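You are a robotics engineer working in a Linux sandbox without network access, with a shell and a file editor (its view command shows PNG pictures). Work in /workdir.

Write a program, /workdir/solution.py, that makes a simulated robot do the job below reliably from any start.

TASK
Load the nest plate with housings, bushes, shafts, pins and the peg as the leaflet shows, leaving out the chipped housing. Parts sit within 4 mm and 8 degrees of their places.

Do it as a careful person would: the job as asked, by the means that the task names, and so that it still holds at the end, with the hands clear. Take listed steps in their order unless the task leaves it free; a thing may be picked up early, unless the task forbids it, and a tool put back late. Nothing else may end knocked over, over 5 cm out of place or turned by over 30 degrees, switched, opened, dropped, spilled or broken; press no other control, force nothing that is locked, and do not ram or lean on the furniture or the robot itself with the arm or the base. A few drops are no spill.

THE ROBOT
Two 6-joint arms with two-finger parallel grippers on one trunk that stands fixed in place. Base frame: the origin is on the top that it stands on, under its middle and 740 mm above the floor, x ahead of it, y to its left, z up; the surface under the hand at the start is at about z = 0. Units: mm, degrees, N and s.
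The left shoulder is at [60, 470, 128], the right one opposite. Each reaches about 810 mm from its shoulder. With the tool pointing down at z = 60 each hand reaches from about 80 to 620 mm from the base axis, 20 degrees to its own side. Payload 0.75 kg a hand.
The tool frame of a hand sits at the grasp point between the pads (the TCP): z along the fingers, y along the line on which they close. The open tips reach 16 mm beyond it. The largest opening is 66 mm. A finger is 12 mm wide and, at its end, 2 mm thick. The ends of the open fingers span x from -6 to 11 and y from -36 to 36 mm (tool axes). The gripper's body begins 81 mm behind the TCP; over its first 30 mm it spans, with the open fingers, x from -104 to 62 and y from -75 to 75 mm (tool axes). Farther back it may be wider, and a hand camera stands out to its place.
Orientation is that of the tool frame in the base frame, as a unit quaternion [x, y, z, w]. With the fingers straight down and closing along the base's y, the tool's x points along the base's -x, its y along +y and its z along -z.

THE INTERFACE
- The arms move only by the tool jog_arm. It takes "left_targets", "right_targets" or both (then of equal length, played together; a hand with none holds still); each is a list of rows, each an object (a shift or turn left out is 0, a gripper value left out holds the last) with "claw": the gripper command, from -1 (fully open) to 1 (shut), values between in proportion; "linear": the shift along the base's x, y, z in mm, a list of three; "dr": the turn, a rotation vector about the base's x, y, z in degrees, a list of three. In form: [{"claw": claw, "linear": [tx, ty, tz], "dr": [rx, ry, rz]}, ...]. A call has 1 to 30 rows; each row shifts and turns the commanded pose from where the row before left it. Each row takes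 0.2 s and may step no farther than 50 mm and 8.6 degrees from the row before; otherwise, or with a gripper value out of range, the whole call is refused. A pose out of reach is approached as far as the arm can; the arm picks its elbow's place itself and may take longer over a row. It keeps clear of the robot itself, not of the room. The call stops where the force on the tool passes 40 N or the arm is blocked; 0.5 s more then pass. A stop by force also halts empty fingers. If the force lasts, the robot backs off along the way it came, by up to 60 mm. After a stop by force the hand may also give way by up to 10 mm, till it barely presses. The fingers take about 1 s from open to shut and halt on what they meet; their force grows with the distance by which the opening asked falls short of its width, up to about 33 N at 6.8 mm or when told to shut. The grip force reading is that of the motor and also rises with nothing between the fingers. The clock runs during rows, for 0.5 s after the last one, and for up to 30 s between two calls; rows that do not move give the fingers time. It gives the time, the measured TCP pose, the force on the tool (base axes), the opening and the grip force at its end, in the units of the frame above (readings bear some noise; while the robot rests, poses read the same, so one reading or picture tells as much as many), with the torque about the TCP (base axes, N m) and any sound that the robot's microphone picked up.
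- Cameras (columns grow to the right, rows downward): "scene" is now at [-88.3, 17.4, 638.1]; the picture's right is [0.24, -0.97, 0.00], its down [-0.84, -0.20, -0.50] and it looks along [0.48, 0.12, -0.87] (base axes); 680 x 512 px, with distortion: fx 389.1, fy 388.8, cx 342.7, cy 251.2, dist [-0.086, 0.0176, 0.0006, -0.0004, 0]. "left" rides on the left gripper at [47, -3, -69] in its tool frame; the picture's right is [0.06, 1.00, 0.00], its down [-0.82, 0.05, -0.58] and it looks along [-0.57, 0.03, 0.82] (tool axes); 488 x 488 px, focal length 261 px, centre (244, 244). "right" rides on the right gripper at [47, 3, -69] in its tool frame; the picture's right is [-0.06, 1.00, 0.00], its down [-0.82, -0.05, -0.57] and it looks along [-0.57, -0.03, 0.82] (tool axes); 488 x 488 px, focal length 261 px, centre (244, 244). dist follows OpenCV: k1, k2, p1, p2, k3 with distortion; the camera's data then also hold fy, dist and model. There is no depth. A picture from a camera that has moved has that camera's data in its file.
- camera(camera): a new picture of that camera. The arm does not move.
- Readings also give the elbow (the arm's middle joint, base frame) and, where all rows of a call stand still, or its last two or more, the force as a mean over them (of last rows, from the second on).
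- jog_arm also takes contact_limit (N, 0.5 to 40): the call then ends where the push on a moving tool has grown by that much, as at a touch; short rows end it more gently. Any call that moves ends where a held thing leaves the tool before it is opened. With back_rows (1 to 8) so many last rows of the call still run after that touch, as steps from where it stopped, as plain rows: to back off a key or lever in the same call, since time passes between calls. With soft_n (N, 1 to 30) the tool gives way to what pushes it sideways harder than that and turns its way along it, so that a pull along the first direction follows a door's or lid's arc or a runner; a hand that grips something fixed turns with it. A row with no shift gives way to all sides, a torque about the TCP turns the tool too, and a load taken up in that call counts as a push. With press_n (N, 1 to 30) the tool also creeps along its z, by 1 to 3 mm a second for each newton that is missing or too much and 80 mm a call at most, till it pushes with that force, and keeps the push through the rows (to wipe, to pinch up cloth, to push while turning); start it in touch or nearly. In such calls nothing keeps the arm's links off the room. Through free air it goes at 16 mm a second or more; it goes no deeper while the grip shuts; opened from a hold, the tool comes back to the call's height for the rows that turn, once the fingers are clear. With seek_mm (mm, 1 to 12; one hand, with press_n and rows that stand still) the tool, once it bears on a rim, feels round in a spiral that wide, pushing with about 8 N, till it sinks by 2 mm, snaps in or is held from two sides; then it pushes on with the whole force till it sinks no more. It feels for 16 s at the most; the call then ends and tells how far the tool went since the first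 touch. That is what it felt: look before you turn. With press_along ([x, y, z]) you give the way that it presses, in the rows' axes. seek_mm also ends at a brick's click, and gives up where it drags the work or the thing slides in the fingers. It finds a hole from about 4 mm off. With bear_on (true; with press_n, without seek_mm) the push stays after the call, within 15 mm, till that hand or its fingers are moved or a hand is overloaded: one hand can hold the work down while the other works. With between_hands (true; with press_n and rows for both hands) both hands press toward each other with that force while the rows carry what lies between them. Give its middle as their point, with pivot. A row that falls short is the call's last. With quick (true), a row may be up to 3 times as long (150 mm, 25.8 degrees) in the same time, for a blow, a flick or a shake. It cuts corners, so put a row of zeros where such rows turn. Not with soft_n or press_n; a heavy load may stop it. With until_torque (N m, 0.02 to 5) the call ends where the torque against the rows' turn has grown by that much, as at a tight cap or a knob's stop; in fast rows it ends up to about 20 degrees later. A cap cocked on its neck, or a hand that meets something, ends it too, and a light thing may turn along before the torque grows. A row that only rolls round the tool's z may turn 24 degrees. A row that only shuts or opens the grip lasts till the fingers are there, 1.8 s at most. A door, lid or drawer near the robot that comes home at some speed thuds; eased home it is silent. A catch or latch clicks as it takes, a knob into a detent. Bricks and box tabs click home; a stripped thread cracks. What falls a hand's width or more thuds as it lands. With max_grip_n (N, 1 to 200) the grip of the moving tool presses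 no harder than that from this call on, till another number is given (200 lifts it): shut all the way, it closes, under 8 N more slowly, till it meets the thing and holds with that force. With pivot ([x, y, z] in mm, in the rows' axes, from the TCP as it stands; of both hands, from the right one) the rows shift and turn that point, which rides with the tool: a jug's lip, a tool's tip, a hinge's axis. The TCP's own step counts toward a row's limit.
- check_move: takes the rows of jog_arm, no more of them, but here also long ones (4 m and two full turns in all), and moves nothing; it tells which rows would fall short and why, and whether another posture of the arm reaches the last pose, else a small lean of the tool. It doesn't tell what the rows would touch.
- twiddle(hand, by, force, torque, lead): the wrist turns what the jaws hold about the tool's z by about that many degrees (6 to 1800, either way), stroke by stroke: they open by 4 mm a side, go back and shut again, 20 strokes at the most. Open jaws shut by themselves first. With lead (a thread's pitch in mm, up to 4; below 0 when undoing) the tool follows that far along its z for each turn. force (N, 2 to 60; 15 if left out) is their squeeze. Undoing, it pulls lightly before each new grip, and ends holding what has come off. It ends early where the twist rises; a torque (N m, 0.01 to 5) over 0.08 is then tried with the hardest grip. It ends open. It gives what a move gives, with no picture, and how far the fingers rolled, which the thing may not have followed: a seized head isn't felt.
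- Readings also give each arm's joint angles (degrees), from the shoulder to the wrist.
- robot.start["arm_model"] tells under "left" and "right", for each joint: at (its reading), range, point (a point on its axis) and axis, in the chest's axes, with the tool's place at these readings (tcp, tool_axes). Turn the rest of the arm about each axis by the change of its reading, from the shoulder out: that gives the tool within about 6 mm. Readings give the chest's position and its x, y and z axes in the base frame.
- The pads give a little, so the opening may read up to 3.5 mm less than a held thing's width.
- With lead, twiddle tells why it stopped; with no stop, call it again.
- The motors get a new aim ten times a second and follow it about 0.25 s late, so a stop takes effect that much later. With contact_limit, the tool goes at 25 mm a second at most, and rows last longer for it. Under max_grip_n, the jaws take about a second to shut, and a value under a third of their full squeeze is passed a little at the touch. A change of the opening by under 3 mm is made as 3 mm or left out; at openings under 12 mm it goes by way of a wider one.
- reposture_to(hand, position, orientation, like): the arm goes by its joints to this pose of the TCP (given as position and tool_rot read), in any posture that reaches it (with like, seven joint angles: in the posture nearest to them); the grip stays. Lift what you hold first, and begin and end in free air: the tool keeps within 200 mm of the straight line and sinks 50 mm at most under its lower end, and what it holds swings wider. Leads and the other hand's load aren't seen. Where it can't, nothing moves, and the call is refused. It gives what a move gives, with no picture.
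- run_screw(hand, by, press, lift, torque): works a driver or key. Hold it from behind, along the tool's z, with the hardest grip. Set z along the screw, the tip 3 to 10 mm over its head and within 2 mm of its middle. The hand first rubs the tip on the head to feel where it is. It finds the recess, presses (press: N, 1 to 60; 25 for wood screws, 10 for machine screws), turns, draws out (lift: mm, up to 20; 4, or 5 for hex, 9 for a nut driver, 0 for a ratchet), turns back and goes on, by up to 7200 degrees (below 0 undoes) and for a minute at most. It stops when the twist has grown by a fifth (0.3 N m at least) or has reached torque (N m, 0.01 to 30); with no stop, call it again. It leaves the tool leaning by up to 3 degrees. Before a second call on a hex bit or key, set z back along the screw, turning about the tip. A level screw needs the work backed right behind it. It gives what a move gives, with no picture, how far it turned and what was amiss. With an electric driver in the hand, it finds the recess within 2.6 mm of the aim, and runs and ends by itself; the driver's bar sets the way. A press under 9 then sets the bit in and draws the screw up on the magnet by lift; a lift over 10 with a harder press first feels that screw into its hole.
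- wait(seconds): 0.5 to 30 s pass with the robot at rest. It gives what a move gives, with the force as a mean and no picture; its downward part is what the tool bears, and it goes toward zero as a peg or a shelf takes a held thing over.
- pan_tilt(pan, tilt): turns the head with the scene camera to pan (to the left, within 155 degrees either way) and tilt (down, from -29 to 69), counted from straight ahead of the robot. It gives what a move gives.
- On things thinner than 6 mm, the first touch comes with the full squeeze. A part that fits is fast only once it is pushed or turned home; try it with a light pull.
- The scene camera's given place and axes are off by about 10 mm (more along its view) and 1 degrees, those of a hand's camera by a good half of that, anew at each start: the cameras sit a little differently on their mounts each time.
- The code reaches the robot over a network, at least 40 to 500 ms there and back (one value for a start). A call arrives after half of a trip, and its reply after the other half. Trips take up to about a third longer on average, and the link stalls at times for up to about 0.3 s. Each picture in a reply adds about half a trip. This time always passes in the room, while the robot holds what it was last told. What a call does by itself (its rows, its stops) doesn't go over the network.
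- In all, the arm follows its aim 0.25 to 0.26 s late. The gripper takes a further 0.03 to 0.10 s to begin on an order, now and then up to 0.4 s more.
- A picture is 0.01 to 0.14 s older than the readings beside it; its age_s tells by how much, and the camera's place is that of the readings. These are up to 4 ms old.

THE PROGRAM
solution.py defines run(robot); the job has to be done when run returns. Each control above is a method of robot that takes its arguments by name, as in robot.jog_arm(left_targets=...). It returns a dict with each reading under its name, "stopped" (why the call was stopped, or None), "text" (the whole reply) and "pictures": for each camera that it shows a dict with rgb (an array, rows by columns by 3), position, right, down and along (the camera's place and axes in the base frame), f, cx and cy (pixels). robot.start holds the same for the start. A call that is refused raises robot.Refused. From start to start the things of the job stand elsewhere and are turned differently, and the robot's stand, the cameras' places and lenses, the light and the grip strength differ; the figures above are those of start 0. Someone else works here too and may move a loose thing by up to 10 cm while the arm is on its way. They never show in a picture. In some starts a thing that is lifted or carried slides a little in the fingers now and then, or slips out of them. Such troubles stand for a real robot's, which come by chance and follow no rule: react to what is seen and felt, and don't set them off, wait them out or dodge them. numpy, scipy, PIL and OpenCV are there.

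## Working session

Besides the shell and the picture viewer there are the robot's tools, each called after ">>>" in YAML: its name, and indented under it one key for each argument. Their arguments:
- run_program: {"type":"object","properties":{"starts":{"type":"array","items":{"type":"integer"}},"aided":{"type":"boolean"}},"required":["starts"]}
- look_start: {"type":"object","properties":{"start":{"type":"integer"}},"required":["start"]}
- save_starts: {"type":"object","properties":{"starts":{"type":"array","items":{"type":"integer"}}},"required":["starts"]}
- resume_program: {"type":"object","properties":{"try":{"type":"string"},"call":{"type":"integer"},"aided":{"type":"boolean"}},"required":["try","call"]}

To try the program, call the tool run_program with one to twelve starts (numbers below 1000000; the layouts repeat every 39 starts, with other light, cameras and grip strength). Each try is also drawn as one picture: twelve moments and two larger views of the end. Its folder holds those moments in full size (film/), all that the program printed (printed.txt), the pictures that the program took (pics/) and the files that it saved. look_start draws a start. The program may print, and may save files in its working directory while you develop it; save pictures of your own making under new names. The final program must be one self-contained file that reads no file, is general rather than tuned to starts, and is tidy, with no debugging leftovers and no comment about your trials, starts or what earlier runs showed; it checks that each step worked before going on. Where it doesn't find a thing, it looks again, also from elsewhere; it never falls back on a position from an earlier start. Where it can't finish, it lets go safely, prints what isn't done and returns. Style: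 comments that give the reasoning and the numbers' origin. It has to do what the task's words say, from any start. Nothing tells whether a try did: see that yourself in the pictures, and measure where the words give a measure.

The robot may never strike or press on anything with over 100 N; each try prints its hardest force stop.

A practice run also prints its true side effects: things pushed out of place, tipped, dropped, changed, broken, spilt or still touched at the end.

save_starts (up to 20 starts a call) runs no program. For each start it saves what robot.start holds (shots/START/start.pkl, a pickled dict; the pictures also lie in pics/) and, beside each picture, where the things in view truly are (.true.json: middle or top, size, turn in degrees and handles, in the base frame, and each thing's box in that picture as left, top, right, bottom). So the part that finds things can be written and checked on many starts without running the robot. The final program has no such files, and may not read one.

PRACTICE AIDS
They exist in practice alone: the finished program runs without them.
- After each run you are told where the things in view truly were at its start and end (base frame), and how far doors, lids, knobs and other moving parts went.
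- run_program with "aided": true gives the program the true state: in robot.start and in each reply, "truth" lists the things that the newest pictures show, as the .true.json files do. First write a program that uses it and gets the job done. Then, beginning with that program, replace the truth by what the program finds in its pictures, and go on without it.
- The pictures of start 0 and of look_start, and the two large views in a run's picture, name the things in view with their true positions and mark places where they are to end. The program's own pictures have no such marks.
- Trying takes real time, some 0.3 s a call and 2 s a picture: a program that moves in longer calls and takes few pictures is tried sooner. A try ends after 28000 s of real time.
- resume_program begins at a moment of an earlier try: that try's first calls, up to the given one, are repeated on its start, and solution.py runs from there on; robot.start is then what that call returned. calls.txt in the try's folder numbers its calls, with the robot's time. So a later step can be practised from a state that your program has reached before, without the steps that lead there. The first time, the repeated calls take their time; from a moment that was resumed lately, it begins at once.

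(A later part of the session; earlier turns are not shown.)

```bash
cd /workdir && cat src/50_room.py src/60_calibration.py src/65_finding.py
```

```text
# ---------------------------------------------------------------- keeping clear

# Solid from its top down, over a rectangle of these half sides that is widened by the radius.
Obstacle = collections.namedtuple("Obstacle", "frame half radius top")

# The head's pole with its foot, and each arm's base plate and turret.
ROBOT = [Obstacle(pose(), (0, 0), 30, 700), Obstacle(pose(), (0, 0), 54, 90)] + [
    Obstacle(standing(*shoulder[:2]), (0, 0), radius, top)
    for shoulder in SHOULDERS.values() for radius, top in ((122, 25), (80, 220))]
ROBOT_BODIES = [placed(part.frame, barrel(part.radius, 0, min(part.top, 500))) for part in ROBOT]
# Behind the fingers: their rail, the hand camera, the camera block opposite, and the wrist.
GRIPPER = np.vstack([grid([-30, -10, 10, 30], np.linspace(-75, 75, 8), [-81, -111]),
                     grid([43, 62], [-15, 0, 15], [-75, -97]),
                     grid([-108, -90, -74, -58], [-25, 0, 25], [-98, -125, -150]),
                     grid([-45, 0, 45], [-45, 0, 45], [-140, -175, -210, -245])])
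# Nothing on the bench or the loaded plate is higher than 78 mm; the rest is for the arm's sag.
OVER_ALL = 92.0


def gripper_points(opening):
    """Points all over the gripper, in the tool frame."""
    corners = np.array(finger_bodies(opening))
    edges = np.linspace(corners[:, [0, 1, 2, 3]], corners[:, [6, 4, 7, 5]], 6).reshape(-1, 3)
    return np.vstack([edges, corners.reshape(-1, 3), GRIPPER])


def clearance(points, obstacles):
    """The least distance of any of the points from any of the obstacles."""
    frames, halves, radii, tops = map(np.array, zip(*obstacles))
    local = (points - frames[:, None, :3, 3]) @ frames[:, :3, :3]
    aside = np.linalg.norm(np.maximum(abs(local[..., :2]) - halves[:, None], 0), axis=2) - radii[:, None]
    return np.hypot(np.maximum(aside, 0), np.maximum(local[..., 2] - tops[:, None], 0)).min()


def strain(arm, tool):
    """How awkward a pose is: 0 when easy, infinite near the joints' ends or with the arm almost straight."""
    joints = arm.joints_for(tool)
    if (joints < JOINT_LOW + [5, 5, 33, 5, 120, 12]).any() or (joints > JOINT_HIGH - [5, 5, 15, 5, 5, 12]).any():
        return np.inf
    return (max(0, 65 - joints[2]) / 15) ** 2 + (joints[5] / 100) ** 2 + (joints[3] / 40) ** 2


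def passable(arm, tool):
    """Near a straight elbow or wrist the joints would have to race to follow the rows."""
    joints = arm.joints_for(tool)
    return joints[2] > 25 and joints[4] > 8 and abs(joints[3]) < 130


def polar(arm, tool):
    """A tool pose as radius, bearing and height about the shoulder, heading from that bearing, and tilt."""
    offset, heading = tool[:3, 3] - arm.shoulder, heading_of(tool)
    tilt = bearing([-tool[2, 2], tool[:3, 2] @ about_z(heading)[:, 0]])
    return np.array([np.hypot(*offset[:2]), bearing(offset), tool[2, 3], wrapped(heading - bearing(offset)), tilt])


def from_polar(arm, radius, angle, height, heading, tilt):
    return hand_pose(np.r_[(arm.shoulder + radius * about_z(angle)[:, 0])[:2], height], angle + heading, tilt)


def route(arm, goal, points, obstacles):
    """Poses from here to the goal, in an arc round the shoulder; drawn in, raised or untilted if need be."""
    start, end = polar(arm, arm.tool), polar(arm, goal)
    wanted = min(25, *(clearance(placed(tool, points), obstacles) - 2 for tool in (arm.tool, goal)))
    best = -np.inf, None
    for rise, radius, tilt in itertools.product((0, 60, 200), (np.inf, 420, 300), (1, 0)):
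        corners = np.array([start, start, end, end])
        corners[1:3, 0] = np.minimum(corners[1:3, 0], radius)
        corners[1:3, 2] += rise
        corners[1:3, 4] *= tilt
        poses = [from_polar(arm, *stop) for a, b in zip(corners, corners[1:]) if (a != b).any()
                 for stop in np.linspace(a, b, 25)[1:]] + [goal]
        room = min(clearance(placed(tool, points), obstacles) - 100 * (not passable(arm, tool)) for tool in poses)
        if room > best[0]:
            best = room, poses
        if room >= wanted:
            break
    return [arm.tool] + best[1]


def wall_behind(view, leaflet):
    """The pegboard, as an obstacle. Its raised lower edge is the longest, strongest line behind the leaflet."""
    # The stand's base plate is 193 mm deep, and the sheet hides the bench up to 330 mm to either side.
    depths, across = np.arange(190, 460, 4), np.r_[-560:-329:10, 330:561:10]
    best = 4.0, leaflet @ standing(193, 0)
    for yaw in range(-12, 13):
        frame = leaflet @ standing(0, 0, 0, yaw)
        pixels = view.project(placed(frame, grid(depths, across, [0]))).reshape(len(depths), -1, 2)
        steps = abs(np.diff(sample(view.rgb, pixels).mean(2), axis=0)) * view.shows(pixels[1:])
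        line = np.percentile(steps, 40, axis=1)
        if line.max() > best[0]:
            # Seen from the head, that edge lies up to 35 mm behind the board's face.
            best = line.max(), frame @ standing(depths[line.argmax()] - 35, 0)
    return Obstacle(best[1] @ standing(500, 0), (500, 2000), 0, 2000)


# ---------------------------------------------------------------- calibration

# How far the joints' readings (degrees) and a hand camera's mount (mm, degrees) may be off.
ARM_SPREAD = np.array([2.5, 2.5, 2.5, 2.5, 2.5, 2.5, 6, 6, 6, 0.6, 0.6, 0.6])
# Viewpoints round the plate: swing from the line to the shoulder, distance from the plate, height.
VIEWPOINTS = [(0, 100, 240), (65, 70, 150), (0, 230, 140), (-65, 70, 150), (0, 10, 190)]

# The pose, in a hand camera's frame, of the plate or of the hand's own fingertips, with points seen on it.
Sighting = collections.namedtuple("Sighting", "arm joints of_plate seen points")


def facing(arm, spot, swing, distance, height, obstacles):
    """A pose from which the hand camera sees a spot, moved toward the shoulder until it is free and in reach."""
    inward = np.r_[(arm.shoulder - spot)[:2], 0] / np.linalg.norm((arm.shoulder - spot)[:2])
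    for retreat in range(0, 500, 20):
        away = distance * about_z(swing) @ inward + retreat * inward
        # The camera is 47 mm behind and 68 mm above the TCP; 26 degrees from the fingers' way it sees past them.
        tilt = np.clip(bearing([height + 68, np.linalg.norm(away) + 47]) - 26, -20, 30)
        tool = hand_pose(np.r_[(spot + away)[:2], height], bearing(-away), tilt)
        if strain(arm, tool) < 4 and clearance(placed(tool, gripper_points(OPEN)), obstacles) > 35:
            return tool
    return None


def sighting_of(arm, view, shape, found):
    if found.support < 0.75 or found.count < 50:
        return []
    points = shape.edges(view, found.frame)[0]
    points = points[view.shows(view.project(placed(found.frame, points)))]
    return [Sighting(arm, arm.joints, isinstance(shape, Plate), inverse(view.frame) @ found.frame,
                     points[::len(points) // 16])]


def sight_plate(arm, view, plate):
    """Measure the plate with a hand camera whose pose may still be several centimetres and degrees off."""
    guess, _ = best_match(view, Plate.pattern(), plate, (64, 64, 8))
    found = fit([view], Plate(), shifted(guess, Plate.TOP * UP), [15, 15, 15, 4, 4, 4], (14, 10, 7, 4, 2.5, 2))
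    return sighting_of(arm, view, Plate(), found)


def sight_fingertips(arm, view):
    """The plate fixes the camera's mount to about 2 mm; the fingertips in its picture do the rest."""
    view.hidden[:] = 0
    found = fit([view], Fingertips(), arm.tool, [2, 2, 2, 0.3, 0.3, 0.3], (10, 6, 3, 2))
    return sighting_of(arm, view, Fingertips(), found)


def calibrate(arms, sightings, plate):
    """Set the arms' errors so that all sightings agree on one level plate, and return that plate's pose."""
    def unpack(x):
        return standing(x[0], x[1], Plate.TOP, x[2]), dict(zip(arms, x[3:].reshape(-1, 12)))

    def misses(x):
        frame, errors = unpack(x)
        rows = [(x - start)[:3] / [20, 20, 3], (x[3:].reshape(-1, 12) / ARM_SPREAD).ravel()]
        for arm, joints, of_plate, seen, points in sightings:
            thing = frame if of_plate else forward(arm.shoulder, joints + errors[arm][:6])
            rays = placed(inverse(arm.camera_at(joints, errors[arm])) @ thing, points), placed(seen, points)
            # A ray is good to about 1/400 rad, the rounding of the joints' readings included.
            rows.append(400 * np.subtract(*(ray / np.linalg.norm(ray, axis=1, keepdims=True) for ray in rays)).ravel())
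        return np.concatenate(rows)

    start = np.r_[plate[:2, 3], yaw_of(plate), np.ravel([arm.errors for arm in arms])]
    frame, errors = unpack(least_squares(misses, start, loss="soft_l1", f_scale=3).x)
    for arm in arms:
        arm.errors = errors[arm]
    return frame


# ---------------------------------------------------------------- finding parts

SURE = 0.52  # real parts rate above this, stains and shadows below
FALLEN = 9.0  # a part that leans less is righted by the closing fingers


def share_of(view, tint, pixels):
    seen = view.shows(pixels)
    return (sample(view.tint(tint), pixels) * seen).sum() / max(seen.sum(), 1)


def visible(view, bodies):
    """The share of the bodies' corners that the picture shows."""
    return view.shows(view.project(np.vstack(bodies))).mean()


def slopes_of(image, blur):
    return blur * np.stack([gaussian_filter(image, blur, order) for order in ((0, 1), (1, 0))], -1)


def alignment(view, slopes, shape, frame, shifts=np.zeros(3), count=60):
    """How much more a picture changes across a part's outline than along it: 0 for grain, up to 1.

    It is worked out for each of an array of small shifts of the part.
    """
    points, normals, _ = shape.edges(view, frame)
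    thin = slice(None, None, 1 + len(points) // count)
    pixels, normals = view.project(shifts[..., None, :] + placed(frame, points[thin])), normals[thin]
    seen = view.shows(pixels)
    columns, rows = np.moveaxis((pixels * seen[..., None]).round().astype(int), -1, 0)
    slope = slopes[rows, columns]
    lead = abs((slope * normals).sum(-1)) - abs((slope * normals[:, ::-1] * [1, -1]).sum(-1))
    return (np.clip(lead / 2, -1, 1) * seen).sum(-1) / np.maximum(seen.sum(-1), 0.8 * len(normals))


def seeds(view, kind, tint, rests, xs, ys):
    """Poses on a grid where the picture looks like a part in one of those rest poses, the likeliest first."""
    spots = grid(xs, ys, [0]).reshape(len(xs), len(ys), 3)
    scores = np.zeros((len(rests), len(xs), len(ys)))
    if tint:
        pixels = view.project(spots + placed(rests[0], kind.height / 2 * UP))
        # A bore shows the bench, and would push the peak off the middle.
        patches = binary_fill_holes((sample(view.tint(tint), pixels) > 0.5) & view.shows(pixels))
        scores[0], least = gaussian_filter(1.0 * patches, max(kind.width, kind.height / 2) / 3 / (xs[1] - xs[0])), 0.2
    else:
        # Bare steel is as grey as the bench; only its outline tells. That changes little within a tile.
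        distance = np.linalg.norm(spots.mean((0, 1)) - view.eye)
        slopes, least = slopes_of(view.rgb.mean(2), np.clip(1.5 * view.focal[0] / distance, 1, 2.5)), 0.28
        for i, j in itertools.product(range(0, len(xs), 16), range(0, len(ys), 16)):
            tile = spots[i:i + 16, j:j + 16]
            if view.shows(view.project(tile)).any():
                middle = tile.mean((0, 1))
                scores[:, i:i + 16, j:j + 16] = [
                    alignment(view, slopes, kind.shape, shifted(rest, middle), tile - middle) for rest in rests]
    score = scores.max(0)
    peaks = np.argwhere((score == maximum_filter(score, 9)) & (score > least))
    return [shifted(rests[scores[:, i, j].argmax()], spots[i, j]) for i, j in sorted(peaks, key=lambda at: -score[tuple(at)])]


def rating(view, kind, shape, found):
    """How surely a fit shows that kind of part, from 0 to 1."""
    if found.count < 12:
        return 0.0
    points, normals, _ = shape.edges(view, found.frame)
    outline = view.project(placed(found.frame, points))
    inner = np.vstack([(body - body.mean(0)) * 0.75 + body.mean(0) for body in shape.bodies_at(found.frame)])
    if kind.tint:
        coloured = share_of(view, kind.tint, view.project(inner)) - share_of(view, kind.tint, outline + 3 * normals) / 2
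        return found.support * ramp(coloured, 0.15, 0.45) * ramp(visible(view, [inner]), 0.25, 0.6)
    # Steel is grey all over, and stands on the bench, not in front of the lighter floor.
    _, saturation, value = sample(view.hsv, view.project(inner)).T
    steel = np.mean((saturation < 0.3) & (value > 0.17))
    around = np.percentile(sample(view.hsv, outline + 4 * normals)[:, 2], 40)
    return (alignment(view, slopes_of(view.rgb.mean(2), 1.0), shape, found.frame, count=500)
            * ramp(steel, 0.6, 0.9) * ramp(around, 0.7, 0.6))


def measure(view, kind, shape, guess, yaws=(0,)):
    """Fit a part that rests near a guess, turned by one of the yaws; returns its pose and rating."""
    scale = view.focal[0] / np.linalg.norm(guess[:3, 3] - view.eye)
    reaches = np.maximum(np.array([7, 4, 2.5, 1.5, 1]) * scale, [4, 3, 2.5, 2, 2])
    spread = [8, 8, 0.3, 0.05, 0.05, 15 if kind.period or lean_of(guess) > FALLEN else 0.01]
    found = best_fit([view], shape, [guess @ standing(0, 0, 0, yaw) for yaw in yaws], spread, reaches,
                     pose(kind.height / 2 * UP, guess[:3, :3].T))
    return found.frame, rating(view, kind, shape, found)


def centred(kind, middle, rotation):
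    return pose(middle, rotation) @ pose(-kind.height / 2 * UP)


def attitudes(kind):
    """Rotations of a part, close enough together for a fit to get from the nearest to the true one."""
    if kind in REVERSIBLE:
        leans = [(0, 1), (20, 8), (40, 12), (58, 20), (74, 24), (90, 24)]
    else:
        leans = [(0, 1), (30, 8), (70, 12), (95, 12), (120, 12), (150, 8), (180, 1)]
    return [about_z(toward) @ about_y(lean) @ about_z(yaw) for lean, count in leans
            for toward in np.arange(count) * 360 / count for yaw in range(0, kind.period or 1, 30 if count == 1 else 90)]


def locate(views, kind, spot, floor):
    """A part in any pose within 170 mm of a spot, as pictures from several sides agree on it, with its rating.

    floor gives the height of what lies under a point. Each picture suggests rays; along these all
    attitudes are tried in all pictures, the best are fitted, and the winner's neighbourhood is tried again.
    """
    shape, (xs, ys) = kind.shape, (np.arange(-170, 170, 3.0) + middle for middle in spot[:2])
    slopes = [slopes_of(20 * view.tint(shape.tint) if shape.tint else view.rgb.mean(2), 2.0) for view in views]

    def sunk(frame):
        return floor(placed(frame, kind.height / 2 * UP)) - np.vstack(shape.bodies_at(frame))[:, 2].min()

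    def filled(view, frame):
        """Clutter has outlines too, but not the part's colour within them."""
        core = np.vstack([circle(kind.width / 5, height, 6) for height in np.linspace(0.15, 0.85, 5) * kind.height])
        return 1.0 if shape.tint else share_of(view, kind.tint or "steel", view.project(placed(frame, core)))

    def starts_among(middles):
        shifts = middles - middles.mean(0)
        for rotation in attitudes(kind):
            frame = centred(kind, middles.mean(0), rotation)
            scores = sum(alignment(view, slope, shape, frame, shifts, 30) for view, slope in zip(views, slopes))
            scores *= shifts[:, 2] > sunk(frame) - 7
            yield scores.max(), shifted(frame, shifts[scores.argmax()])

    def fitted(starts):
        for _, start in sorted(starts, key=lambda pair: -pair[0])[:16]:
            found = fit(views, shape, start, [5, 5, 5, 15, 15, 25 if kind.period else 0.01], (8, 6, 4, 2.5, 2),
                        pose(kind.height / 2 * UP))
            weights = np.array([visible(view, shape.bodies_at(found.frame)) for view in views])
            ratings = [rating(view, kind, shape, found) * ramp(filled(view, found.frame), 0.1, 0.5) for view in views]
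            sureness = weights @ ratings / max(weights.sum(), 1.2) * ramp(found.support, 0.4, 0.65)
            yield found.frame, sureness * (sunk(found.frame) < 5)

    rests = [centred(kind, (floor(spot) + kind.width / 2 + 4) * UP, about_z(yaw) @ about_y(90))
             for yaw in range(0, 180, 15)] + [pose(floor(spot) * UP)]
    starts, near, wide = [], np.arange(-6, 7, 3), np.arange(-12, 13, 3)
    for view, tint in itertools.product(views, {kind.tint, shape.tint}):
        likely = [seed for seed in seeds(view, kind, tint, rests, xs, ys) if tint or filled(view, seed) > 0.55]
        for seed in likely[:2 if tint else 4]:
            pixel = view.project(placed(seed, kind.height / 2 * UP))
            ray = np.array([view.on_level(pixel, height) for height in np.arange(8, 66, 4)])
            starts += starts_among((ray + grid(near, near, [0])).reshape(-1, 3))
    best = max(fitted(starts), key=lambda pair: pair[1], default=(pose(), 0.0))
    if best[1] > 0:
        again = fitted(starts_among(placed(best[0], kind.height / 2 * UP) + grid(wide, wide, wide)))
        best = max(best, *again, key=lambda pair: pair[1])
    return best


def flange_corners(view, frame):
    """For each corner of a green housing: is it there? None where the boss or something else hides it.

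    The chip takes all beyond 25 mm from the middle, so the points lie 30 to 32 mm out, round the screw hole.
    """
    view = view.without([placed(frame, GREEN.shape.bodies[1])])
    patch = np.array([[26.5, 16.5, 4.7], [25.8, 18.5, 4.7], [24.5, 20.2, 4.7], [22.5, 21.3, 4.7], [24, 19, 4.7]])
    corners = []
    for signs in ([1, 1, 1], [1, -1, 1], [-1, -1, 1], [-1, 1, 1]):
        pixels = view.project(placed(frame, patch * signs))
        share = share_of(view, "green", pixels)
        corners.append(None if view.shows(pixels).sum() < 3 or 0.3 < share < 0.55 else share > 0.5)
    return corners


class Thing:
    """A part with its pose, how sure and from how far it was seen, and the seat that it fills, if any."""

    def __init__(self, kind, frame, rating, distance):
        self.kind, self.frame, self.rating, self.distance = kind, frame, rating, distance
        self.seat, self.setbacks = None, 0
        self.astray = False  # True if it does not simply stand on the bench or in the rack
        self.whole = None if kind is GREEN else True  # None: not yet inspected

    @property
    def middle(self):
        return placed(self.frame, self.kind.height / 2 * UP)

    @property
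    def bodies(self):
        return self.kind.shape.bodies_at(self.frame)

    @property
    def obstacles(self):
        if self.kind in (RACK, STAND):
            return [Obstacle(self.frame, self.kind.shape.bodies[0][:, :2].max(0), 0, self.kind.height)]
        return [Obstacle(standing(*body.mean(0)[:2]), (0, 0),
                         np.linalg.norm((body - body.mean(0))[:, :2], axis=1).max(), body[:, 2].max())
                for body in self.bodies]


class Bench:
    """What is known of the bench: plate, leaflet, pegboard and loose things."""

    def __init__(self, plate, leaflet, wall):
        self.plate, self.leaflet, self.wall, self.things = plate, leaflet, wall, []

    @property
    def plate_obstacle(self):
        return Obstacle(self.plate @ pose(Plate.CORNERS.mean(0)), np.ptp(Plate.CORNERS[:, :2], axis=0) / 2, 0, 0)

    @property
    def fixtures(self):
        sheet = Obstacle(self.leaflet @ LEAFLET_LEAN @ standing(LEAFLET[0] / 2, 0), LEAFLET / 2, 10, 10)
        return ROBOT + [self.wall, sheet, self.plate_obstacle]

    def obstacles(self, *excepted):
        return self.fixtures + [obstacle for thing in self.things if thing not in excepted
                                for obstacle in thing.obstacles]

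    def loose(self, kind):
        return [thing for thing in self.things if thing.kind is kind and not thing.seat]

    def in_nest(self, nest):
        return [thing for thing in self.things if nest and thing.seat == nest]

    def floor(self, spot):
        return (Plate.TOP - Plate.DEPTH) * (clearance(spot[None] * [1, 1, 0], [self.plate_obstacle]) == 0)

    def resting(self, kind, frame):
        """A part's pose lowered or raised onto what lies under it, and the shape that shows of it there."""
        spot = frame[None, :3, 3] * [1, 1, 0]
        if kind is SHAFT and any(clearance(spot, rack.obstacles) == 0 for rack in self.loose(RACK)):
            # The rack's holes are 15 mm deep.
            return shifted(frame, (5 - frame[2, 3]) * UP), kind.shape.above(15)
        return shifted(frame, -frame[2, 3] * UP), kind.shape

    def masked(self, view, kind):
        """The view without what could be mistaken for that kind of part."""
        bodies = [placed(self.leaflet @ LEAFLET_LEAN, grid([-6, 303], [-216, 216], [0]))]
        if kind.tint in ("dark", None):
            bodies += ROBOT_BODIES
        if kind.tint == "dark":
            bodies.append(placed(self.plate, np.vstack([Plate.CORNERS, Plate.CORNERS - Plate.TOP * UP])))
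        for thing in self.things:
            alike = thing.kind.tint == kind.tint or (kind.tint in ("dark", None) and thing.kind.tint)
            if thing.seat or thing.astray or (thing.kind is not kind and alike and (thing.kind is not RACK or kind is BUSH)):
                bodies += [] if (kind, thing.kind) == (RACK, BUSH) else thing.bodies
        return view.without(bodies, 1)

    def scan(self, view, middle, reach):
        """Bring the loose things within reach of a spot up to date with a picture."""
        xs, ys = (np.arange(-half, half, 3.0) + centre for centre, half in zip(middle, np.broadcast_to(reach, 2)))
        for kind in (RACK, GREEN, BLUE, BUSH, PEG, SHAFT, STAND, PIN):
            clean, confirmed = self.masked(view, kind), []
            for thing in self.loose(kind):
                if (abs(thing.frame[:2, 3] - middle[:2]) < reach).all() and not thing.astray:
                    start, shape = self.resting(kind, thing.frame)
                    frame, sureness = measure(clean, kind, shape, start)
                    self.enter(clean, kind, frame, sureness, confirmed)
                    close = np.linalg.norm(frame[:3, 3] - view.eye) < max(thing.distance - 100, 300)
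                    thing.rating *= not (sureness < 0.35 and close and visible(clean, thing.bodies) > 0.9)
            holes = [pose(hole) for rack in self.loose(RACK) for hole in placed(rack.frame, RACK_HOLES)
                     if kind is SHAFT and (abs(hole[:2] - middle[:2]) < reach).all()]
            for seed in holes + seeds(clean, kind, kind.tint, [pose()], xs, ys)[:30]:
                start, shape = self.resting(kind, seed)
                fresh = all(apart(start, thing.frame) > kind.width / 2 + 8 for thing in confirmed)
                in_reach = min(apart(start, pose(shoulder)) for shoulder in SHOULDERS.values()) < 760
                if fresh and in_reach and clearance(start[None, :3, 3] + UP, self.fixtures) > 8:
                    yaws = range(0, 180, 30) if kind.period else (0,)
                    self.enter(clean, kind, *measure(clean, kind, shape, start, yaws), confirmed)
            # Where more turn up than there are, those seen worst and from afar are the false ones.
            ranked = sorted((thing for thing in self.things if thing.kind is kind),
                            key=lambda thing: (thing.seat is None, thing.distance / 2500 - thing.rating))
            self.things = [thing for thing in self.things if thing.rating > 0 and thing not in ranked[kind.count:]]

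    def find_astray(self, views, kind, spot):
        """A part of that kind that is not yet known, in whatever pose, near a spot; or None."""
        known = [body for thing in self.things for body in thing.bodies
                 if thing.kind is kind or (kind, thing.kind) == (BUSH, RACK)]
        known += ROBOT_BODIES + [placed(self.leaflet @ LEAFLET_LEAN, grid([25, 303], [-216, 216], [0]))]
        frame, sureness = locate([view.without(known, 1) for view in views], kind, spot, self.floor)
        trace("  locate", sureness)  #D
        if sureness < SURE:
            return None
        thing = Thing(kind, frame, sureness, np.linalg.norm(frame[:3, 3] - views[0].eye))
        thing.astray = True
        return thing

    def enter(self, view, kind, frame, rating, confirmed):
        """Add a measured part, or update the known one at that place unless that was seen much better."""
        if rating < SURE:
            return
        distance = np.linalg.norm(frame[:3, 3] - view.eye)
        same = [thing for thing in self.loose(kind) if apart(thing.frame, frame) < max(25, 0.8 * kind.width)]
        if not same:
            same = [Thing(kind, frame, rating, distance)]
            self.things += same
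        thing = min(same, key=lambda other: apart(other.frame, frame))
        if distance < thing.distance + 80 and rating > thing.rating - 0.3 * (thing not in confirmed) and not thing.astray:
            thing.frame, thing.rating, thing.distance = frame, rating, distance
        confirmed.append(thing)
```

```bash
cd /workdir && cat src/70_planning.py
```

```text
# ---------------------------------------------------------------- planning

# The leaflet's steps in their order: which kind of part, into what, and in which nests.
GREEN_NESTS, BLUE_NESTS = ("A1", "A3", "B2"), ("A2", "B1", "B3")
STEPS = {GREEN: (None, GREEN_NESTS), BLUE: (None, BLUE_NESTS), BUSH: (GREEN, GREEN_NESTS),
         SHAFT: (BUSH, GREEN_NESTS), PIN: (BLUE, BLUE_NESTS), PEG: (None, ("READY",))}
# Above the plate's top: where a seated part's foot is, and the mouth of the hole that it stands in.
# Housings, shafts and pins stand on the pockets' floor; bushes and peg hang by flange and head.
LEVELS = {GREEN: (-1.8, 0.0), BLUE: (-1.8, 0.0), BUSH: (3.8, 18.2), SHAFT: (-1.8, 25.8), PIN: (-1.8, 21.2),
          PEG: (2.0, 16.0)}

PAD = np.array([4.3, 0.0, 8.0])  # the middle of the pads' ends, in the tool frame
SPINS = np.arange(0, 360, 15)
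TILTS = (0, 15, 30)  # tilting the fingers outward adds up to 100 mm of reach
GAP = 14.0  # how much wider than a part the fingers come down

# Where a part is to go: a nest (None for a spot on the bench), its pose there, the height of the
# hole's mouth, and the part that has the hole.
Seat = collections.namedtuple("Seat", "nest frame mouth host")
Plan = collections.namedtuple("Plan", "cost arm pick place")


def seat_on(plate, kind, nest, host):
    spot = placed(plate, Plate.NESTS.get(nest, Plate.SOCKET)) if host is None else host.frame[:3, 3]
    top = plate[2, 3] if host is None else host.frame[2, 3] - LEVELS[host.kind][0]
    foot, mouth = LEVELS[kind]
    return Seat(nest, standing(*spot[:2], top + foot, yaw_of(plate) + 90), top + mouth, host)


def open_seats(bench, kind):
    (host, nests), seats = STEPS[kind], []
    for nest in nests:
        inside = {thing.kind: thing for thing in bench.in_nest(nest)}
        if kind not in inside and (host is None or host in inside):
            seats.append(seat_on(bench.plate, kind, nest, inside.get(host)))
    return seats


def seated_shape(kind):
    foot, mouth = LEVELS[kind]
    return BUSH_TOP if kind is BUSH else kind.shape.above(mouth - foot)


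def sits_in(seat, kind, frame):
    """Is a part at this pose home? The limits lie between a seat's play and the task's 4 mm and 8 degrees."""
    miss = placed(frame, kind.height / 2 * UP) - placed(seat.frame, kind.height / 2 * UP)
    turn = wrapped(yaw_of(frame) - yaw_of(seat.frame), kind.period) if kind.period else 0
    return np.hypot(*miss[:2]) < 2.8 and abs(miss[2]) < 2.8 and lean_of(frame) < 4.5 and abs(turn) < 5


def seen_in(views, kind, seat):
    """A part's pose if the pictures show it home in a seat, rather than caught higher up; else None."""
    rises = np.arange(0, seat.mouth - seat.frame[2, 3] + 3, 7)
    found = best_fit(views, seated_shape(kind), [shifted(seat.frame, rise * UP) for rise in rises],
                     [1.5, 1.5, 1.5, 1.5, 1.5, 3 if kind.period else 0.01], (6, 3, 2, 2), pose(kind.height / 2 * UP))
    trace("  seen", step_between(*(f @ pose(kind.height / 2 * UP) for f in (seat.frame, found.frame))), found.support, found.count)  #D
    return found.frame if found.support > 0.55 and sits_in(seat, kind, found.frame) else None


def grasp(kind, frame, spin, tilt):
    """The tool's pose on a part. Tilted tips reach a little lower, so they take hold higher."""
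    return hand_pose(placed(frame, kind.grip * UP) + abs(tilt) / 20 * UP, yaw_of(frame) + spin, tilt) @ pose(-PAD)


def above(tool, lowest):
    """The pose raised until a point now at the height lowest clears everything."""
    return shifted(tool, max(0.0, OVER_ALL - lowest) * UP)


def stance(arm, tool, lowest, points, obstacles, least=3.0):
    """The cost of a pose that the hand comes straight down to, with at least that much room round its points."""
    cost = max(strain(arm, tool), strain(arm, above(tool, lowest)))
    room = clearance(placed(tool, points), obstacles) if cost < np.inf else 0
    return cost + (max(0, 18 - room) / 5) ** 2 if room > least else np.inf


def stances(arm, kind, frame, obstacles):
    """For each tilt and spin, the cost of holding a part that stands at this pose."""
    if apart(frame, pose(arm.shoulder)) > 760:
        return np.full((len(TILTS), len(SPINS)), np.inf)
    points = gripper_points(kind.width + GAP)
    return np.array([[stance(arm, grasp(kind, frame, spin, tilt), frame[2, 3], points, obstacles) + (tilt / 18) ** 2
                      for spin in SPINS] for tilt in TILTS])


def best_pair(arm, kind, start, picks, goal, places, period):
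    """The cheapest grasp that suits both ends. A round part may be set down with any spin."""
    matching = (SPINS[:, None] - SPINS) % (period or 1) == 0
    costs = np.where(matching, picks[:, :, None] + places[:, None, :], np.inf)
    i, j, k = np.unravel_index(costs.argmin(), costs.shape)
    return Plan(costs[i, j, k], arm, grasp(kind, start, SPINS[j], TILTS[i]), grasp(kind, goal, SPINS[k], TILTS[i]))


def plan_move(bench, arm, thing, seat):
    picks = stances(arm, thing.kind, thing.frame, bench.obstacles(thing))
    places = stances(arm, thing.kind, seat.frame, bench.obstacles(thing, *bench.in_nest(seat.nest)))
    return best_pair(arm, thing.kind, thing.frame, picks, seat.frame, places, seat.nest and thing.kind.period)


def free_spots(bench, thing, middle):
    """Seats on the bare bench round a spot, the nearest and roomiest first."""
    obstacles = bench.obstacles(thing)
    spots = grid(np.arange(-200, 201, 20), np.arange(-200, 201, 20), [0]) + np.r_[middle[:2], 0]
    spots = spots[(abs(spots[:, :2] - [330, 0]) < [270, 480]).all(1)]
    rooms = np.array([clearance(spot[None], obstacles) for spot in spots])
    order = np.argsort(np.linalg.norm(spots[:, :2] - middle[:2], axis=1) - 4 * np.minimum(rooms, 70))
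    return [Seat(None, pose(spots[i]), 0.0, None) for i in order if rooms[i] > thing.kind.width / 2 + 25][:10]


def next_move(bench, arms, things, seats):
    """Share the parts out among the seats; returns the easiest move of that as (arm, part, seat), or None.

    Where no arm reaches both ends, the first puts the part on the bench between the shoulders for the second.
    """
    kind, costs, ways = things[0].kind, np.full((len(things), len(seats)), 1e6), {}
    picks = {(arm, i): stances(arm, kind, thing.frame, bench.obstacles(thing))
             for arm in arms for i, thing in enumerate(things)}
    places = {(arm, j): stances(arm, kind, seat.frame, bench.obstacles(*things, *bench.in_nest(seat.nest)))
              for arm in arms for j, seat in enumerate(seats)}
    for (giver, i), (taker, j) in itertools.product(picks, places):
        if giver is taker:
            cost = best_pair(giver, kind, pose(), picks[giver, i], pose(), places[taker, j], kind.period).cost
        else:
            cost = picks[giver, i].min() + places[taker, j].min() + 12
        if cost + 2 * things[i].setbacks < costs[i, j]:
            costs[i, j], ways[i, j] = cost + 2 * things[i].setbacks, (giver, taker)
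    for i, j in sorted(zip(*linear_sum_assignment(costs)), key=costs.__getitem__):
        if (i, j) not in ways:
            break
        giver, taker = ways[i, j]
        if giver is taker:
            return giver, things[i], seats[j]
        options = []
        for spot in free_spots(bench, things[i], (190, 0)):
            stand_in = Thing(kind, spot.frame, 1.0, 0.0)
            cost = plan_move(bench, giver, things[i], spot).cost + plan_move(bench, taker, stand_in, seats[j]).cost
            options.append((cost, spot))
        cost, spot = min(options, key=lambda option: option[0], default=(np.inf, None))
        if cost < np.inf:
            return giver, things[i], spot
    return None


def plan_aside(bench, arm, thing, held, tilt=None):
    """The easiest pose at that tilt, or else the present one, in which a held part rests on a free spot."""
    tilt = polar(arm, arm.tool)[4] if tilt is None else tilt
    obstacles, points = bench.obstacles(thing), gripper_points(thing.kind.width + GAP)
    plans = [Plan(np.inf, arm, None, None)]
    # Both this arm and the regrasp that follows have it easiest about 400 mm from the shoulder.
    for spot in free_spots(bench, thing, arm.shoulder + 400 * about_z(polar(arm, pose(thing.middle))[1])[:, 0]):
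        for heading in SPINS:
            tool = hand_pose((0, 0, 0), heading, tilt)
            body = np.vstack(thing.kind.shape.bodies_at(tool @ held))
            tool = shifted(tool, spot.frame[:3, 3] - np.r_[body[:, :2].mean(0), body[:, 2].min()])
            # A part that is laid down with its top toward the shoulder would be hard to stand up from there.
            inward = (tool @ held)[:2, 2] @ (arm.shoulder - tool[:3, 3])[:2] > 0.3 * apart(tool, pose(arm.shoulder))
            plans.append(Plan(stance(arm, tool, 0, points, obstacles) + 8 * inward, arm, None, tool))
    return min(plans, key=lambda plan: plan.cost)


def plan_righting(bench, arms, thing):
    """How to stand a fallen part up on the bench or, if no grasp allows that, to lay it where one will.

    The fingers close level and across the part's axis. The hand tips by the part's lean between
    taking and setting down; beyond -40 and 50 degrees its cameras would touch the bench.
    """
    kind, points = thing.kind, gripper_points(thing.kind.width + GAP)
    obstacles = bench.obstacles(thing) + [Obstacle(pose(), (2000, 2000), 0, 0)]
    ends = [thing.frame] + [thing.frame @ pose(kind.height * UP, about_y(180))] * (kind in REVERSIBLE)
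    for goal in (0, 90):
        picks = []
        for arm, frame, spin, sign, end_tilt in itertools.product(arms, ends, SPINS, (1, -1), range(-40, 51, 10)):
            tilt, heading = end_tilt - sign * (lean_of(frame) - goal), bearing(frame[:3, 2]) + spin
            ahead, across = frame[:2, 2] @ about_z(heading)[:2, :2]
            if not -46 < tilt < 56 or max(abs(across), -sign * ahead) > np.sin(np.radians(FALLEN)):
                continue
            # The tips reach 7 to 9 mm below the pads; they must still get past the part's middle.
            for rise in (0, 2, 4, 5.5, 8):
                tool = hand_pose(placed(frame, kind.grip * UP) + rise * UP, heading, tilt) @ pose(-PAD)
                cost = stance(arm, tool, 0, points, obstacles, 1.5) + rise ** 2 / 5 + (tilt ** 2 + end_tilt ** 2) / 900
                picks += [(cost, arm, tool, frame, end_tilt)] * int(cost < np.inf)
        for _, arm, tool, frame, end_tilt in sorted(picks, key=lambda pick: pick[0]):
            plan = plan_aside(bench, arm, thing, inverse(tool) @ frame, end_tilt)
            if plan.cost < np.inf:
                thing.frame = frame
                return plan._replace(pick=tool)
    return Plan(np.inf, None, None, None)
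```

```bash
cd /workdir && cat src/80_job.py
```

```text
# ---------------------------------------------------------------- the job


def aligned(tool, held, frame, period):
    """The tool pose, with the least turn from this one, that brings the held part upright to that pose."""
    part = tool @ held
    righting = Rotation.align_vectors([UP], [part[:3, 2]])[0].as_matrix()
    rotation = about_z(wrapped(yaw_of(frame) - bearing(righting @ part[:3, 0]), period) if period else 0) @ righting
    return pose(frame[:3, 3] - rotation @ part[:3, 3], rotation) @ tool


def hovering(tool):
    """The pose raised until the fingertips, which reach up to 18 mm below the TCP, clear everything."""
    return above(tool, tool[2, 3] - 18)


class Job:
    def __init__(self, robot):
        self.robot, self.arms = robot, [Arm(robot, side) for side in SHOULDERS]
        self.bench, self.working, self.head_error = None, None, pose()
        # The part that is being moved, until it is seen to rest again; its pose in the tool frame
        # as it was taken and as last seen; and where a part last went missing.
        self.load, self.taken, self.held, self.mishap = None, None, None, np.zeros(3)

    # ---- getting about

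    @staticmethod
    def parking(arm):
        """Beside the shoulder and so high that the arm hides nothing of the bench from the head."""
        side = np.sign(arm.shoulder[1])
        return hand_pose([270, 520 * side, 320], 15 * side)

    def holds(self, arm):
        return self.load is not None and arm.opening == 0 and arm.width > 5

    def travel(self, arm, goal):
        """Go high over the bench. One arm works at a time."""
        if self.working is not arm:
            self.park()
            self.working = arm
        load = self.load.kind.shape.bodies_at(self.held) if self.holds(arm) else []
        points = np.vstack([gripper_points(max(arm.opening, arm.width)), *load])
        lowest = placed(arm.tool, points)[:, 2].min()
        if lowest < OVER_ALL - 8:
            arm.move(above(arm.tool, lowest))
        for _ in range(2):
            if not arm.command_known:
                arm.reset_to(arm.command)
            if arm.follow(paced(route(arm, goal, points, self.bench.obstacles()), 35)):
                return
        raise Setback(f"the {arm.side} arm fell short of its goal")

    def park(self):
        if self.working:
            self.travel(self.working, self.parking(self.working))
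            self.working = None

    # ---- looking

    def head_view(self, pan):
        self.robot.pan_tilt(pan=pan, tilt=58)
        picture = self.robot.camera(camera="scene")["pictures"]["scene"]
        return View(picture, camera_pose(picture) @ self.head_error)

    def correct_head(self, view, plate):
        """The plate's known pose corrects that of the head camera, which is some 10 mm and a degree off."""
        seen = fit([view], Plate(), shifted(best_match(view, Plate.pattern(), plate, (32, 32, 0))[0], Plate.TOP * UP),
                   [10, 10, 10, 0.5, 0.5, 2], (4, 2.5, 2, 2)).frame
        change = inverse(view.frame) @ plate @ inverse(seen) @ view.frame
        view.frame, self.head_error = view.frame @ change, self.head_error @ change

    def find_fixtures(self, view, plate):
        leaflet, score = best_match(view, leaflet_pattern(), plate @ standing(220, 0), (144, 304, 24))
        trace("leaflet", leaflet[:2, 3], yaw_of(leaflet), score)  #D
        return Bench(plate, leaflet, wall_behind(view, leaflet)) if score > 0.5 else None

    def set_up(self):
        """Find plate and leaflet, calibrate both arms on the plate, and survey the bench."""
        for arm in self.arms:
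            arm.reset_to(arm.joints_for(self.parking(arm)))
        for pan in (0, 25, -25):
            overview = self.head_view(pan)
            plate, score = best_match(overview, Plate.pattern(), standing(320, 0), (176, 448, 32))
            if score > 0.7:
                plate = shifted(plate, Plate.TOP * UP)
                self.correct_head(overview, plate)
                self.bench = self.find_fixtures(overview, plate)
            if self.bench:
                break
        else:
            raise Setback("the plate or the leaflet is not in sight")
        sightings, views = [], []
        unknown_parts = [Obstacle(pose(), (2000, 2000), 0, SHAFT.height + 5)]
        for arm in self.arms:
            for viewpoint in VIEWPOINTS:
                tool = facing(arm, plate[:3, 3], *viewpoint, self.bench.obstacles() + unknown_parts)
                if tool is not None and sum(s.arm is arm for s in sightings) < 5:
                    self.travel(arm, tool)
                    views.append((arm, arm.joints, arm.look()))
                    sightings += sight_plate(arm, views[-1][2], plate)
                    plate = calibrate(self.arms, sightings, plate)
            if sum(s.arm is arm for s in sightings) < 3:
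                raise Setback(f"the {arm.side} hand's camera does not make out the plate")
            self.park()
            sightings += sight_fingertips(arm, arm.look())
        plate = calibrate(self.arms, sightings, plate)
        trace("calibrated", plate[:2, 3], yaw_of(plate), [(s.arm.side[0], int(s.of_plate)) for s in sightings])  #D
        self.correct_head(overview, plate)
        self.bench = self.find_fixtures(overview, plate) or self.bench
        self.bench.plate = plate
        self.survey_from_head()
        for arm, joints, view in views:
            view.frame = arm.camera_at(joints, arm.errors)
            self.bench.scan(view, plate[:2, 3], 300)

    def survey_from_head(self):
        self.park()
        for pan, y, reach in ((0, 0, 480), (40, 400, 380), (-40, -400, 380)):
            self.bench.scan(self.head_view(pan), np.array([360, y]), np.array([420, reach]))

    def views_of(self, arm, spot, swings, distance, height):
        """Pictures of a spot with a hand camera, from those of the sides that the arm can get to."""
        views = []
        for swing in swings:
            tool = facing(arm, np.r_[spot[:2], 0], swing, distance, height, self.bench.obstacles())
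            if tool is not None:
                arm.opening = OPEN
                self.travel(arm, tool)
                views.append(arm.look())
        return views

    def nearest_arm(self, spot):
        """The working arm is kept unless the other one is much nearer."""
        return min(self.arms, key=lambda arm: apart(pose(spot), pose(arm.shoulder)) - 80 * (arm is self.working))

    def candidates(self, kind):
        return [thing for thing in self.bench.loose(kind) if thing.whole is not False]

    def hunt(self, kind, spot):
        """Look round a spot from three sides for a part that may lie in any way, even in a seat."""
        views = self.views_of(self.nearest_arm(spot), spot, (-70, 0, 70), 50, 150)
        trace("hunt", kind.name, spot, len(views))  #D
        thing = self.bench.find_astray(views, kind, spot)
        if thing:
            self.bench.things.append(thing)
            for seat in open_seats(self.bench, kind):
                if sits_in(seat, kind, thing.frame):
                    self.note_seated(thing, seat)
        for view in views:
            self.bench.scan(view, spot[:2], 150)

    def search(self, kind, count):
        """Look again until that many parts of the kind are known: from the head, then all over with the hands."""
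        self.survey_from_head()
        # Housings tend to lie on the left and the other parts on the right; each hand searches its own side.
        spots = [(arm, np.array([x, y * np.sign(arm.shoulder[1]), 0])) for arm in self.arms[::1 if kind.period else -1]
                 for x, y in ((330, 250), (520, 130), (560, 400), (400, 600), (150, 640), (130, 230), (200, 20))]
        for arm, spot in spots:
            if len(self.candidates(kind)) < count:
                for view in self.views_of(arm, spot, [0], 60, 190):
                    self.bench.scan(view, spot[:2], 200)
        for _, spot in sorted(spots, key=lambda pair: np.linalg.norm(pair[1] - self.mishap)):
            if len(self.candidates(kind)) < count:
                self.hunt(kind, spot)

    def inspect(self, arm, thing, view):
        """Tell whether a green housing is whole, from more sides if its boss hides a corner."""
        first, seen = thing.frame, set()
        further = (other for swing in (70, -70, 0) for other in self.views_of(arm, thing.middle, [swing], 30, 120))
        for view in itertools.chain([view], further):
            self.bench.scan(view, thing.middle, 100)
            if thing not in self.bench.things:
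                return
            corners = flange_corners(view, thing.frame)
            trace("corners", corners)  #D
            # Corners are told apart by where they point, as the fit may turn the housing half round.
            places = placed(inverse(first) @ thing.frame, [[24, 19, 0], [24, -19, 0], [-24, -19, 0], [-24, 19, 0]])
            seen |= {tuple(place[:2] > 0) for place, there in zip(places, corners) if there}
            if False in corners or len(seen) == 4:
                thing.whole = False not in corners
                return
        if all(other.whole is not False for other in self.bench.things):
            raise Setback("a green housing could not be seen all round")
        thing.whole = True  # only one is chipped

    # ---- picking

    def descend(self, arm, point, spot, tolerance):
        """Lower a point of the tool to a spot, then trim with the wrist until it is within tolerance sideways."""
        for trim in range(4):
            miss = spot - placed(arm.tool, point)
            if trim and np.hypot(*miss[:2]) < tolerance:
                break
            arm.move(shifted(arm.swung(point, spot), min(miss[2], 0) * UP), 10)
        trace("  descend", trim, spot - placed(arm.tool, point))  #D

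    def approach(self, arm, thing, seat):
        """Hover over a part, make sure of it and of its neighbours, and return the plan for it."""
        arm.opening = OPEN
        self.travel(arm, hovering(plan_move(self.bench, arm, thing, seat).pick))
        view = arm.look()
        self.bench.scan(view, thing.middle, 130)
        if thing in self.bench.things and thing.whole is None:
            self.inspect(arm, thing, view)
        if thing not in self.bench.things:
            raise Setback(f"a {thing.kind.name} is not where it was")
        plan = plan_move(self.bench, arm, thing, seat)
        if not thing.whole or plan.cost == np.inf:
            raise Setback("a chipped housing stays where it is" if not thing.whole else "no room for the fingers")
        return plan

    def pick(self, thing, plan):
        """Take the part and lift it clear of what it stood on."""
        arm, kind = plan.arm, thing.kind
        change = step_between(arm.tool, hovering(plan.pick))
        if np.linalg.norm(change[:3]) > 15 or np.linalg.norm(change[3:]) > 8:
            self.travel(arm, hovering(plan.pick))
        self.bench.things.remove(thing)
        self.load, pad = thing, placed(plan.pick, PAD)
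        # The last look is taken with the tips 8 mm over the part.
        arm.opening = kind.width + GAP
        arm.move(shifted(plan.pick, (np.vstack(thing.bodies)[:, 2].max() + 16 - pad[2]) * UP))
        shape = kind.shape if thing.astray else self.bench.resting(kind, thing.frame)[1]
        frame, sureness = measure(self.bench.masked(arm.look(), kind), kind, shape, thing.frame)
        trace("  close look", frame[:3, 3] - thing.frame[:3, 3], sureness)  #D
        if sureness < 0.35 or apart(frame, thing.frame) > 8:
            raise Setback(f"a {kind.name} has gone from under the hand")
        pad, thing.frame = placed(frame @ inverse(thing.frame), pad), frame
        self.descend(arm, PAD, pad + 6 * UP, 1.5)
        arm.move(shifted(arm.swung(PAD, pad), (pad - placed(arm.tool, PAD)) * UP), 6)
        trace("  grasp miss", placed(inverse(arm.tool), pad) - PAD)  #D
        before, self.held = arm.tool, inverse(arm.tool) @ frame
        arm.set_fingers(0)
        trace("  width", arm.width)  #D
        # The pads give by about 1.5 mm.
        if abs(arm.width + 1.5 - kind.width) > 4:
            arm.set_fingers(kind.width + GAP)
            raise Setback(f"the fingers missed a {kind.name}")
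        # The hand creeps while it shuts. It then centres the part between the fingers and squares it to them.
        held = inverse(nudged(before, 0.7 * step_between(before, arm.tool))) @ frame
        squaring = turned(np.degrees(np.cross(held[:3, 2], held[:3, 2] * [1, 0, 1])))
        grip = placed(held, kind.grip * UP)
        self.taken = self.held = pose(grip * [1, 0, 1], squaring) @ shifted(held, -grip)
        # Straight up and slowly at first, as a shaft stands 15 mm deep in its rack.
        arm.move(shifted(arm.tool, 22 * UP), 8, free=False)

    # ---- placing

    def sight_seat(self, view, kind, seat):
        """Measure a seat anew, by the part that has its hole, or else by the plate."""
        plate = self.bench.plate
        if seat.host:
            host = seat.host.kind
            seat.host.frame = standing(*seat.host.frame[:2, 3], Plate.TOP + LEVELS[host][0], yaw_of(seat.host.frame))
            found = fit([view], seated_shape(host), seat.host.frame,
                        [2, 2, 0.3, 0.05, 0.05, 2 if host.period else 0.01])
            trace("  host", found.frame[:3, 3] - seat.host.frame[:3, 3], found.support, found.count)  #D
            if found.support > 0.5:
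                seat.host.frame = found.frame
            return seat_on(plate, kind, seat.nest, seat.host)
        view = view.without([body for thing in self.bench.things for body in thing.bodies])
        if kind is PEG:
            shape, centre = Socket(), pose(Plate.SOCKET)
        else:
            shape, centre = Plate([nest for nest in Plate.NESTS if not self.bench.in_nest(nest)]), pose()
        found = fit([view], shape, plate @ centre, [2, 2, 0.3, 0.1, 0.1, 0.3], (5, 3, 2, 2))
        if found.support > 0.6:
            plate = found.frame @ inverse(centre)
        trace("  seat", seat_on(plate, kind, seat.nest, None).frame[:3, 3] - seat.frame[:3, 3], found.support, found.count)  #D
        return seat_on(plate, kind, seat.nest, None)

    def sight_both(self, arm, seat):
        """Measure the held part and its seat in one picture, so that the arm's errors cancel; returns the seat."""
        kind = self.load.kind
        if not self.holds(arm):
            raise Setback(f"a {kind.name} slipped out of the fingers")
        view, guess = arm.look(), arm.tool @ self.taken
        # In the fingers a part can slide down and swing about the closing line, but hardly move otherwise.
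        pivot = inverse(guess) @ standing(*placed(arm.tool, PAD), heading_of(arm.tool))
        found = best_fit([view], BUSH_TOP if kind is BUSH else kind.shape,
                         [shifted(guess, -slide * UP) for slide in range(0, int(kind.height - kind.grip) + 7, 3)],
                         [0.5, 0.5, 4, 0.4, 3, 1.5], (6, 3, 2, 2), pivot)
        trace("  held", step_between(guess @ pivot, found.frame @ pivot), found.support, found.count)  #D
        if found.support > 0.5:
            self.held = inverse(arm.tool) @ found.frame
        return self.sight_seat(view.without(kind.shape.bodies_at(arm.tool @ self.held), 3), kind, seat)

    def plunge(self, arm, aim, level):
        """Lower the held part's foot to a level; False if something holds it up.

        The soft arm presses with about 1 N for each mm that it stays short. The chamfers are too
        rough to guide a part in, so one that bears on a rim is led round in small circles till it drops.
        """
        foot = self.held[:3, 3]
        arm.move(shifted(arm.swung(foot, aim), (level - placed(arm.tool, foot)[2]) * UP), 4, free=False)
        trace("  plunge", placed(arm.tool, foot) - np.r_[aim[:2], level])  #D
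        if placed(arm.tool, foot)[2] > level + 3.5:
            # Pressing drifts the foot away from the arm, so the circles begin on the near side.
            ring = [aim + 2 * about_z(heading_of(arm.tool) + angle)[:, 0] for angle in range(180, 901, 45)]
            arm.follow([arm.swung(foot, spot) for spot in ring + [aim]], free=False)
            trace("  wiggled", placed(arm.tool, foot) - np.r_[aim[:2], level])  #D
        return placed(arm.tool, foot)[2] < level + 3.5

    def insert(self, arm, seat, offset):
        """Line the part up over the mouth, aside by an offset, and lower it; returns the seat and whether it went in."""
        kind = self.load.kind
        for height in (30, 14):
            tool = aligned(arm.tool, self.held, seat.frame, kind.period)
            arm.move(shifted(tool, (seat.mouth + height - seat.frame[2, 3]) * UP))
            seat = self.sight_both(arm, seat)
        foot, aim = self.held[:3, 3], seat.frame[:3, 3] + about_z(heading_of(arm.tool)) @ np.r_[offset, 0]
        self.descend(arm, foot, np.r_[aim[:2], seat.mouth + 6], 0.6)
        # The fingertips stay above the mouth, so a bush, whose flange they reach past, drops the last of the way.
        tips = placed(arm.tool, np.vstack(finger_bodies(arm.width)))[:, 2].min() - placed(arm.tool, foot)[2]
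        bottom = max(aim[2] - 1, seat.mouth + 1 - tips)
        # In stages, as a bush has a ledge 7.6 mm down its bore.
        for level in [level for level in (seat.mouth - 7, seat.mouth - 15) if level > bottom + 3] + [bottom]:
            if not self.plunge(arm, aim, level):
                arm.move(shifted(arm.tool, (seat.mouth + 8 - placed(arm.tool, foot)[2]) * UP), 8, free=False)
                return seat, False
        return seat, True

    def release(self, arm):
        """Let go where the part stands, and return a picture of it from above."""
        self.load.frame = arm.tool @ self.held
        arm.set_fingers(self.load.kind.width + GAP)
        arm.move(shifted(arm.tool, 25 * UP), 10)
        arm.opening = OPEN
        arm.move(hovering(arm.tool))
        return arm.look()

    def note_seated(self, thing, seat):
        thing.frame = standing(*thing.frame[:2, 3], seat.frame[2, 3], yaw_of(thing.frame))
        thing.seat, thing.astray = seat.nest, False

    def seat_load(self, plan, seat):
        arm, thing, kind = plan.arm, self.load, self.load.kind
        self.travel(arm, above(aligned(plan.place, self.held, seat.frame, kind.period), seat.frame[2, 3]))
        seat = self.sight_both(arm, seat)
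        # The circles find a hole from 1.6 mm off; the offsets double that.
        for offset in ((0, 0), (0, 0), (-2, 0), (2, 0), (0, 2), (0, -2)):
            seat, inside = self.insert(arm, seat, offset)
            if inside:
                break
        else:
            raise Setback(f"a {kind.name} would not go into {seat.nest}")
        view = self.release(arm)
        seat = self.sight_seat(view.without(seated_shape(kind).bodies_at(seat.frame), 3), kind, seat)
        frame = seen_in([view], kind, seat)
        if frame is None:
            raise Setback(f"a {kind.name} does not seem to sit in {seat.nest}")
        thing.frame = frame
        self.note_seated(thing, seat)
        self.bench.things.append(thing)
        self.load = None

    def set_down(self, plan):
        """Put the held part on the bare bench."""
        arm, thing = plan.arm, self.load
        lowest = np.vstack(thing.kind.shape.bodies_at(plan.place @ self.held))[:, 2].min()
        self.travel(arm, above(plan.place, lowest))
        arm.move(shifted(plan.place, (12 - lowest) * UP))
        arm.move(shifted(arm.tool, (plan.place[2, 3] - lowest - 1.5 - arm.tool[2, 3]) * UP), 4, free=False)
        if not self.holds(arm):
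            raise Setback(f"a {thing.kind.name} slipped out of the fingers")
        view = self.release(arm)
        guess = standing(*thing.frame[:2, 3], 0, yaw_of(thing.frame))
        frame, sureness = measure(self.bench.masked(view, thing.kind), thing.kind, thing.kind.shape, guess)
        trace("  set down", frame[:3, 3] - thing.frame[:3, 3], lean_of(thing.frame), sureness)  #D
        if lean_of(thing.frame) < 45 and sureness > SURE:
            thing.frame, thing.rating, thing.astray = frame, sureness, False
            thing.distance = np.linalg.norm(thing.middle - view.eye)
            self.bench.things.append(thing)
            self.load = None

    # ---- the steps

    def recover(self):
        """A move did not end as planned. A part that is still held is set down; any other is looked for."""
        arm, thing = self.working, self.load
        if self.holds(arm):
            self.set_down(plan_aside(self.bench, arm, thing, self.held))
            return
        if arm.opening == 0:
            thing.frame = arm.tool @ self.held
        arm.move(hovering(arm.tool))
        self.mishap = thing.middle * [1, 1, 0]
        self.hunt(thing.kind, self.mishap)
        self.load = None

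    def advance(self, kind, seats):
        """Make the next move toward filling these seats; False if none is possible."""
        if len(self.candidates(kind)) < len(seats) and not any(thing.astray for thing in self.candidates(kind)):
            self.search(kind, len(seats))
        # A part that has gone astray may be in the others' way, so it comes first.
        things = [thing for thing in self.candidates(kind) if thing.astray] or self.candidates(kind)
        for thing in things:
            if lean_of(thing.frame) > FALLEN:
                plan = plan_righting(self.bench, self.arms, thing)
                if plan.cost == np.inf:
                    return False
                trace("righting", kind.name, plan.cost, polar(plan.arm, plan.pick), polar(plan.arm, plan.place))  #D
                self.pick(thing, plan)
                self.set_down(plan)
                return True
        move = things and next_move(self.bench, self.arms, things, seats)
        if not move:
            return False
        arm, thing, seat = move
        trace(kind.name, arm.side, thing.frame[:2, 3], "->", seat.nest or seat.frame[:2, 3])  #D
        thing.setbacks += 1
        plan = self.approach(arm, thing, seat)
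        trace("  plan", plan.cost, polar(arm, plan.pick), polar(arm, plan.place))  #D
        self.pick(thing, plan)
        if seat.nest:
            self.seat_load(plan, seat)
        else:
            self.set_down(plan)
            thing.setbacks = 0
        return True

    def do_step(self, kind):
        for _ in range(30):
            seats = open_seats(self.bench, kind)
            try:
                if self.load:
                    self.recover()
                elif not seats:
                    return
                elif not self.advance(kind, seats):
                    break
            except Setback as setback:
                print(f"Looking again: {setback}.")
        raise Setback(f"no {kind.name} can be found and brought to its seat")


def run(robot):
    job = Job(robot)
    job.set_up()
    for kind in STEPS:
        job.do_step(kind)
    job.park()
```

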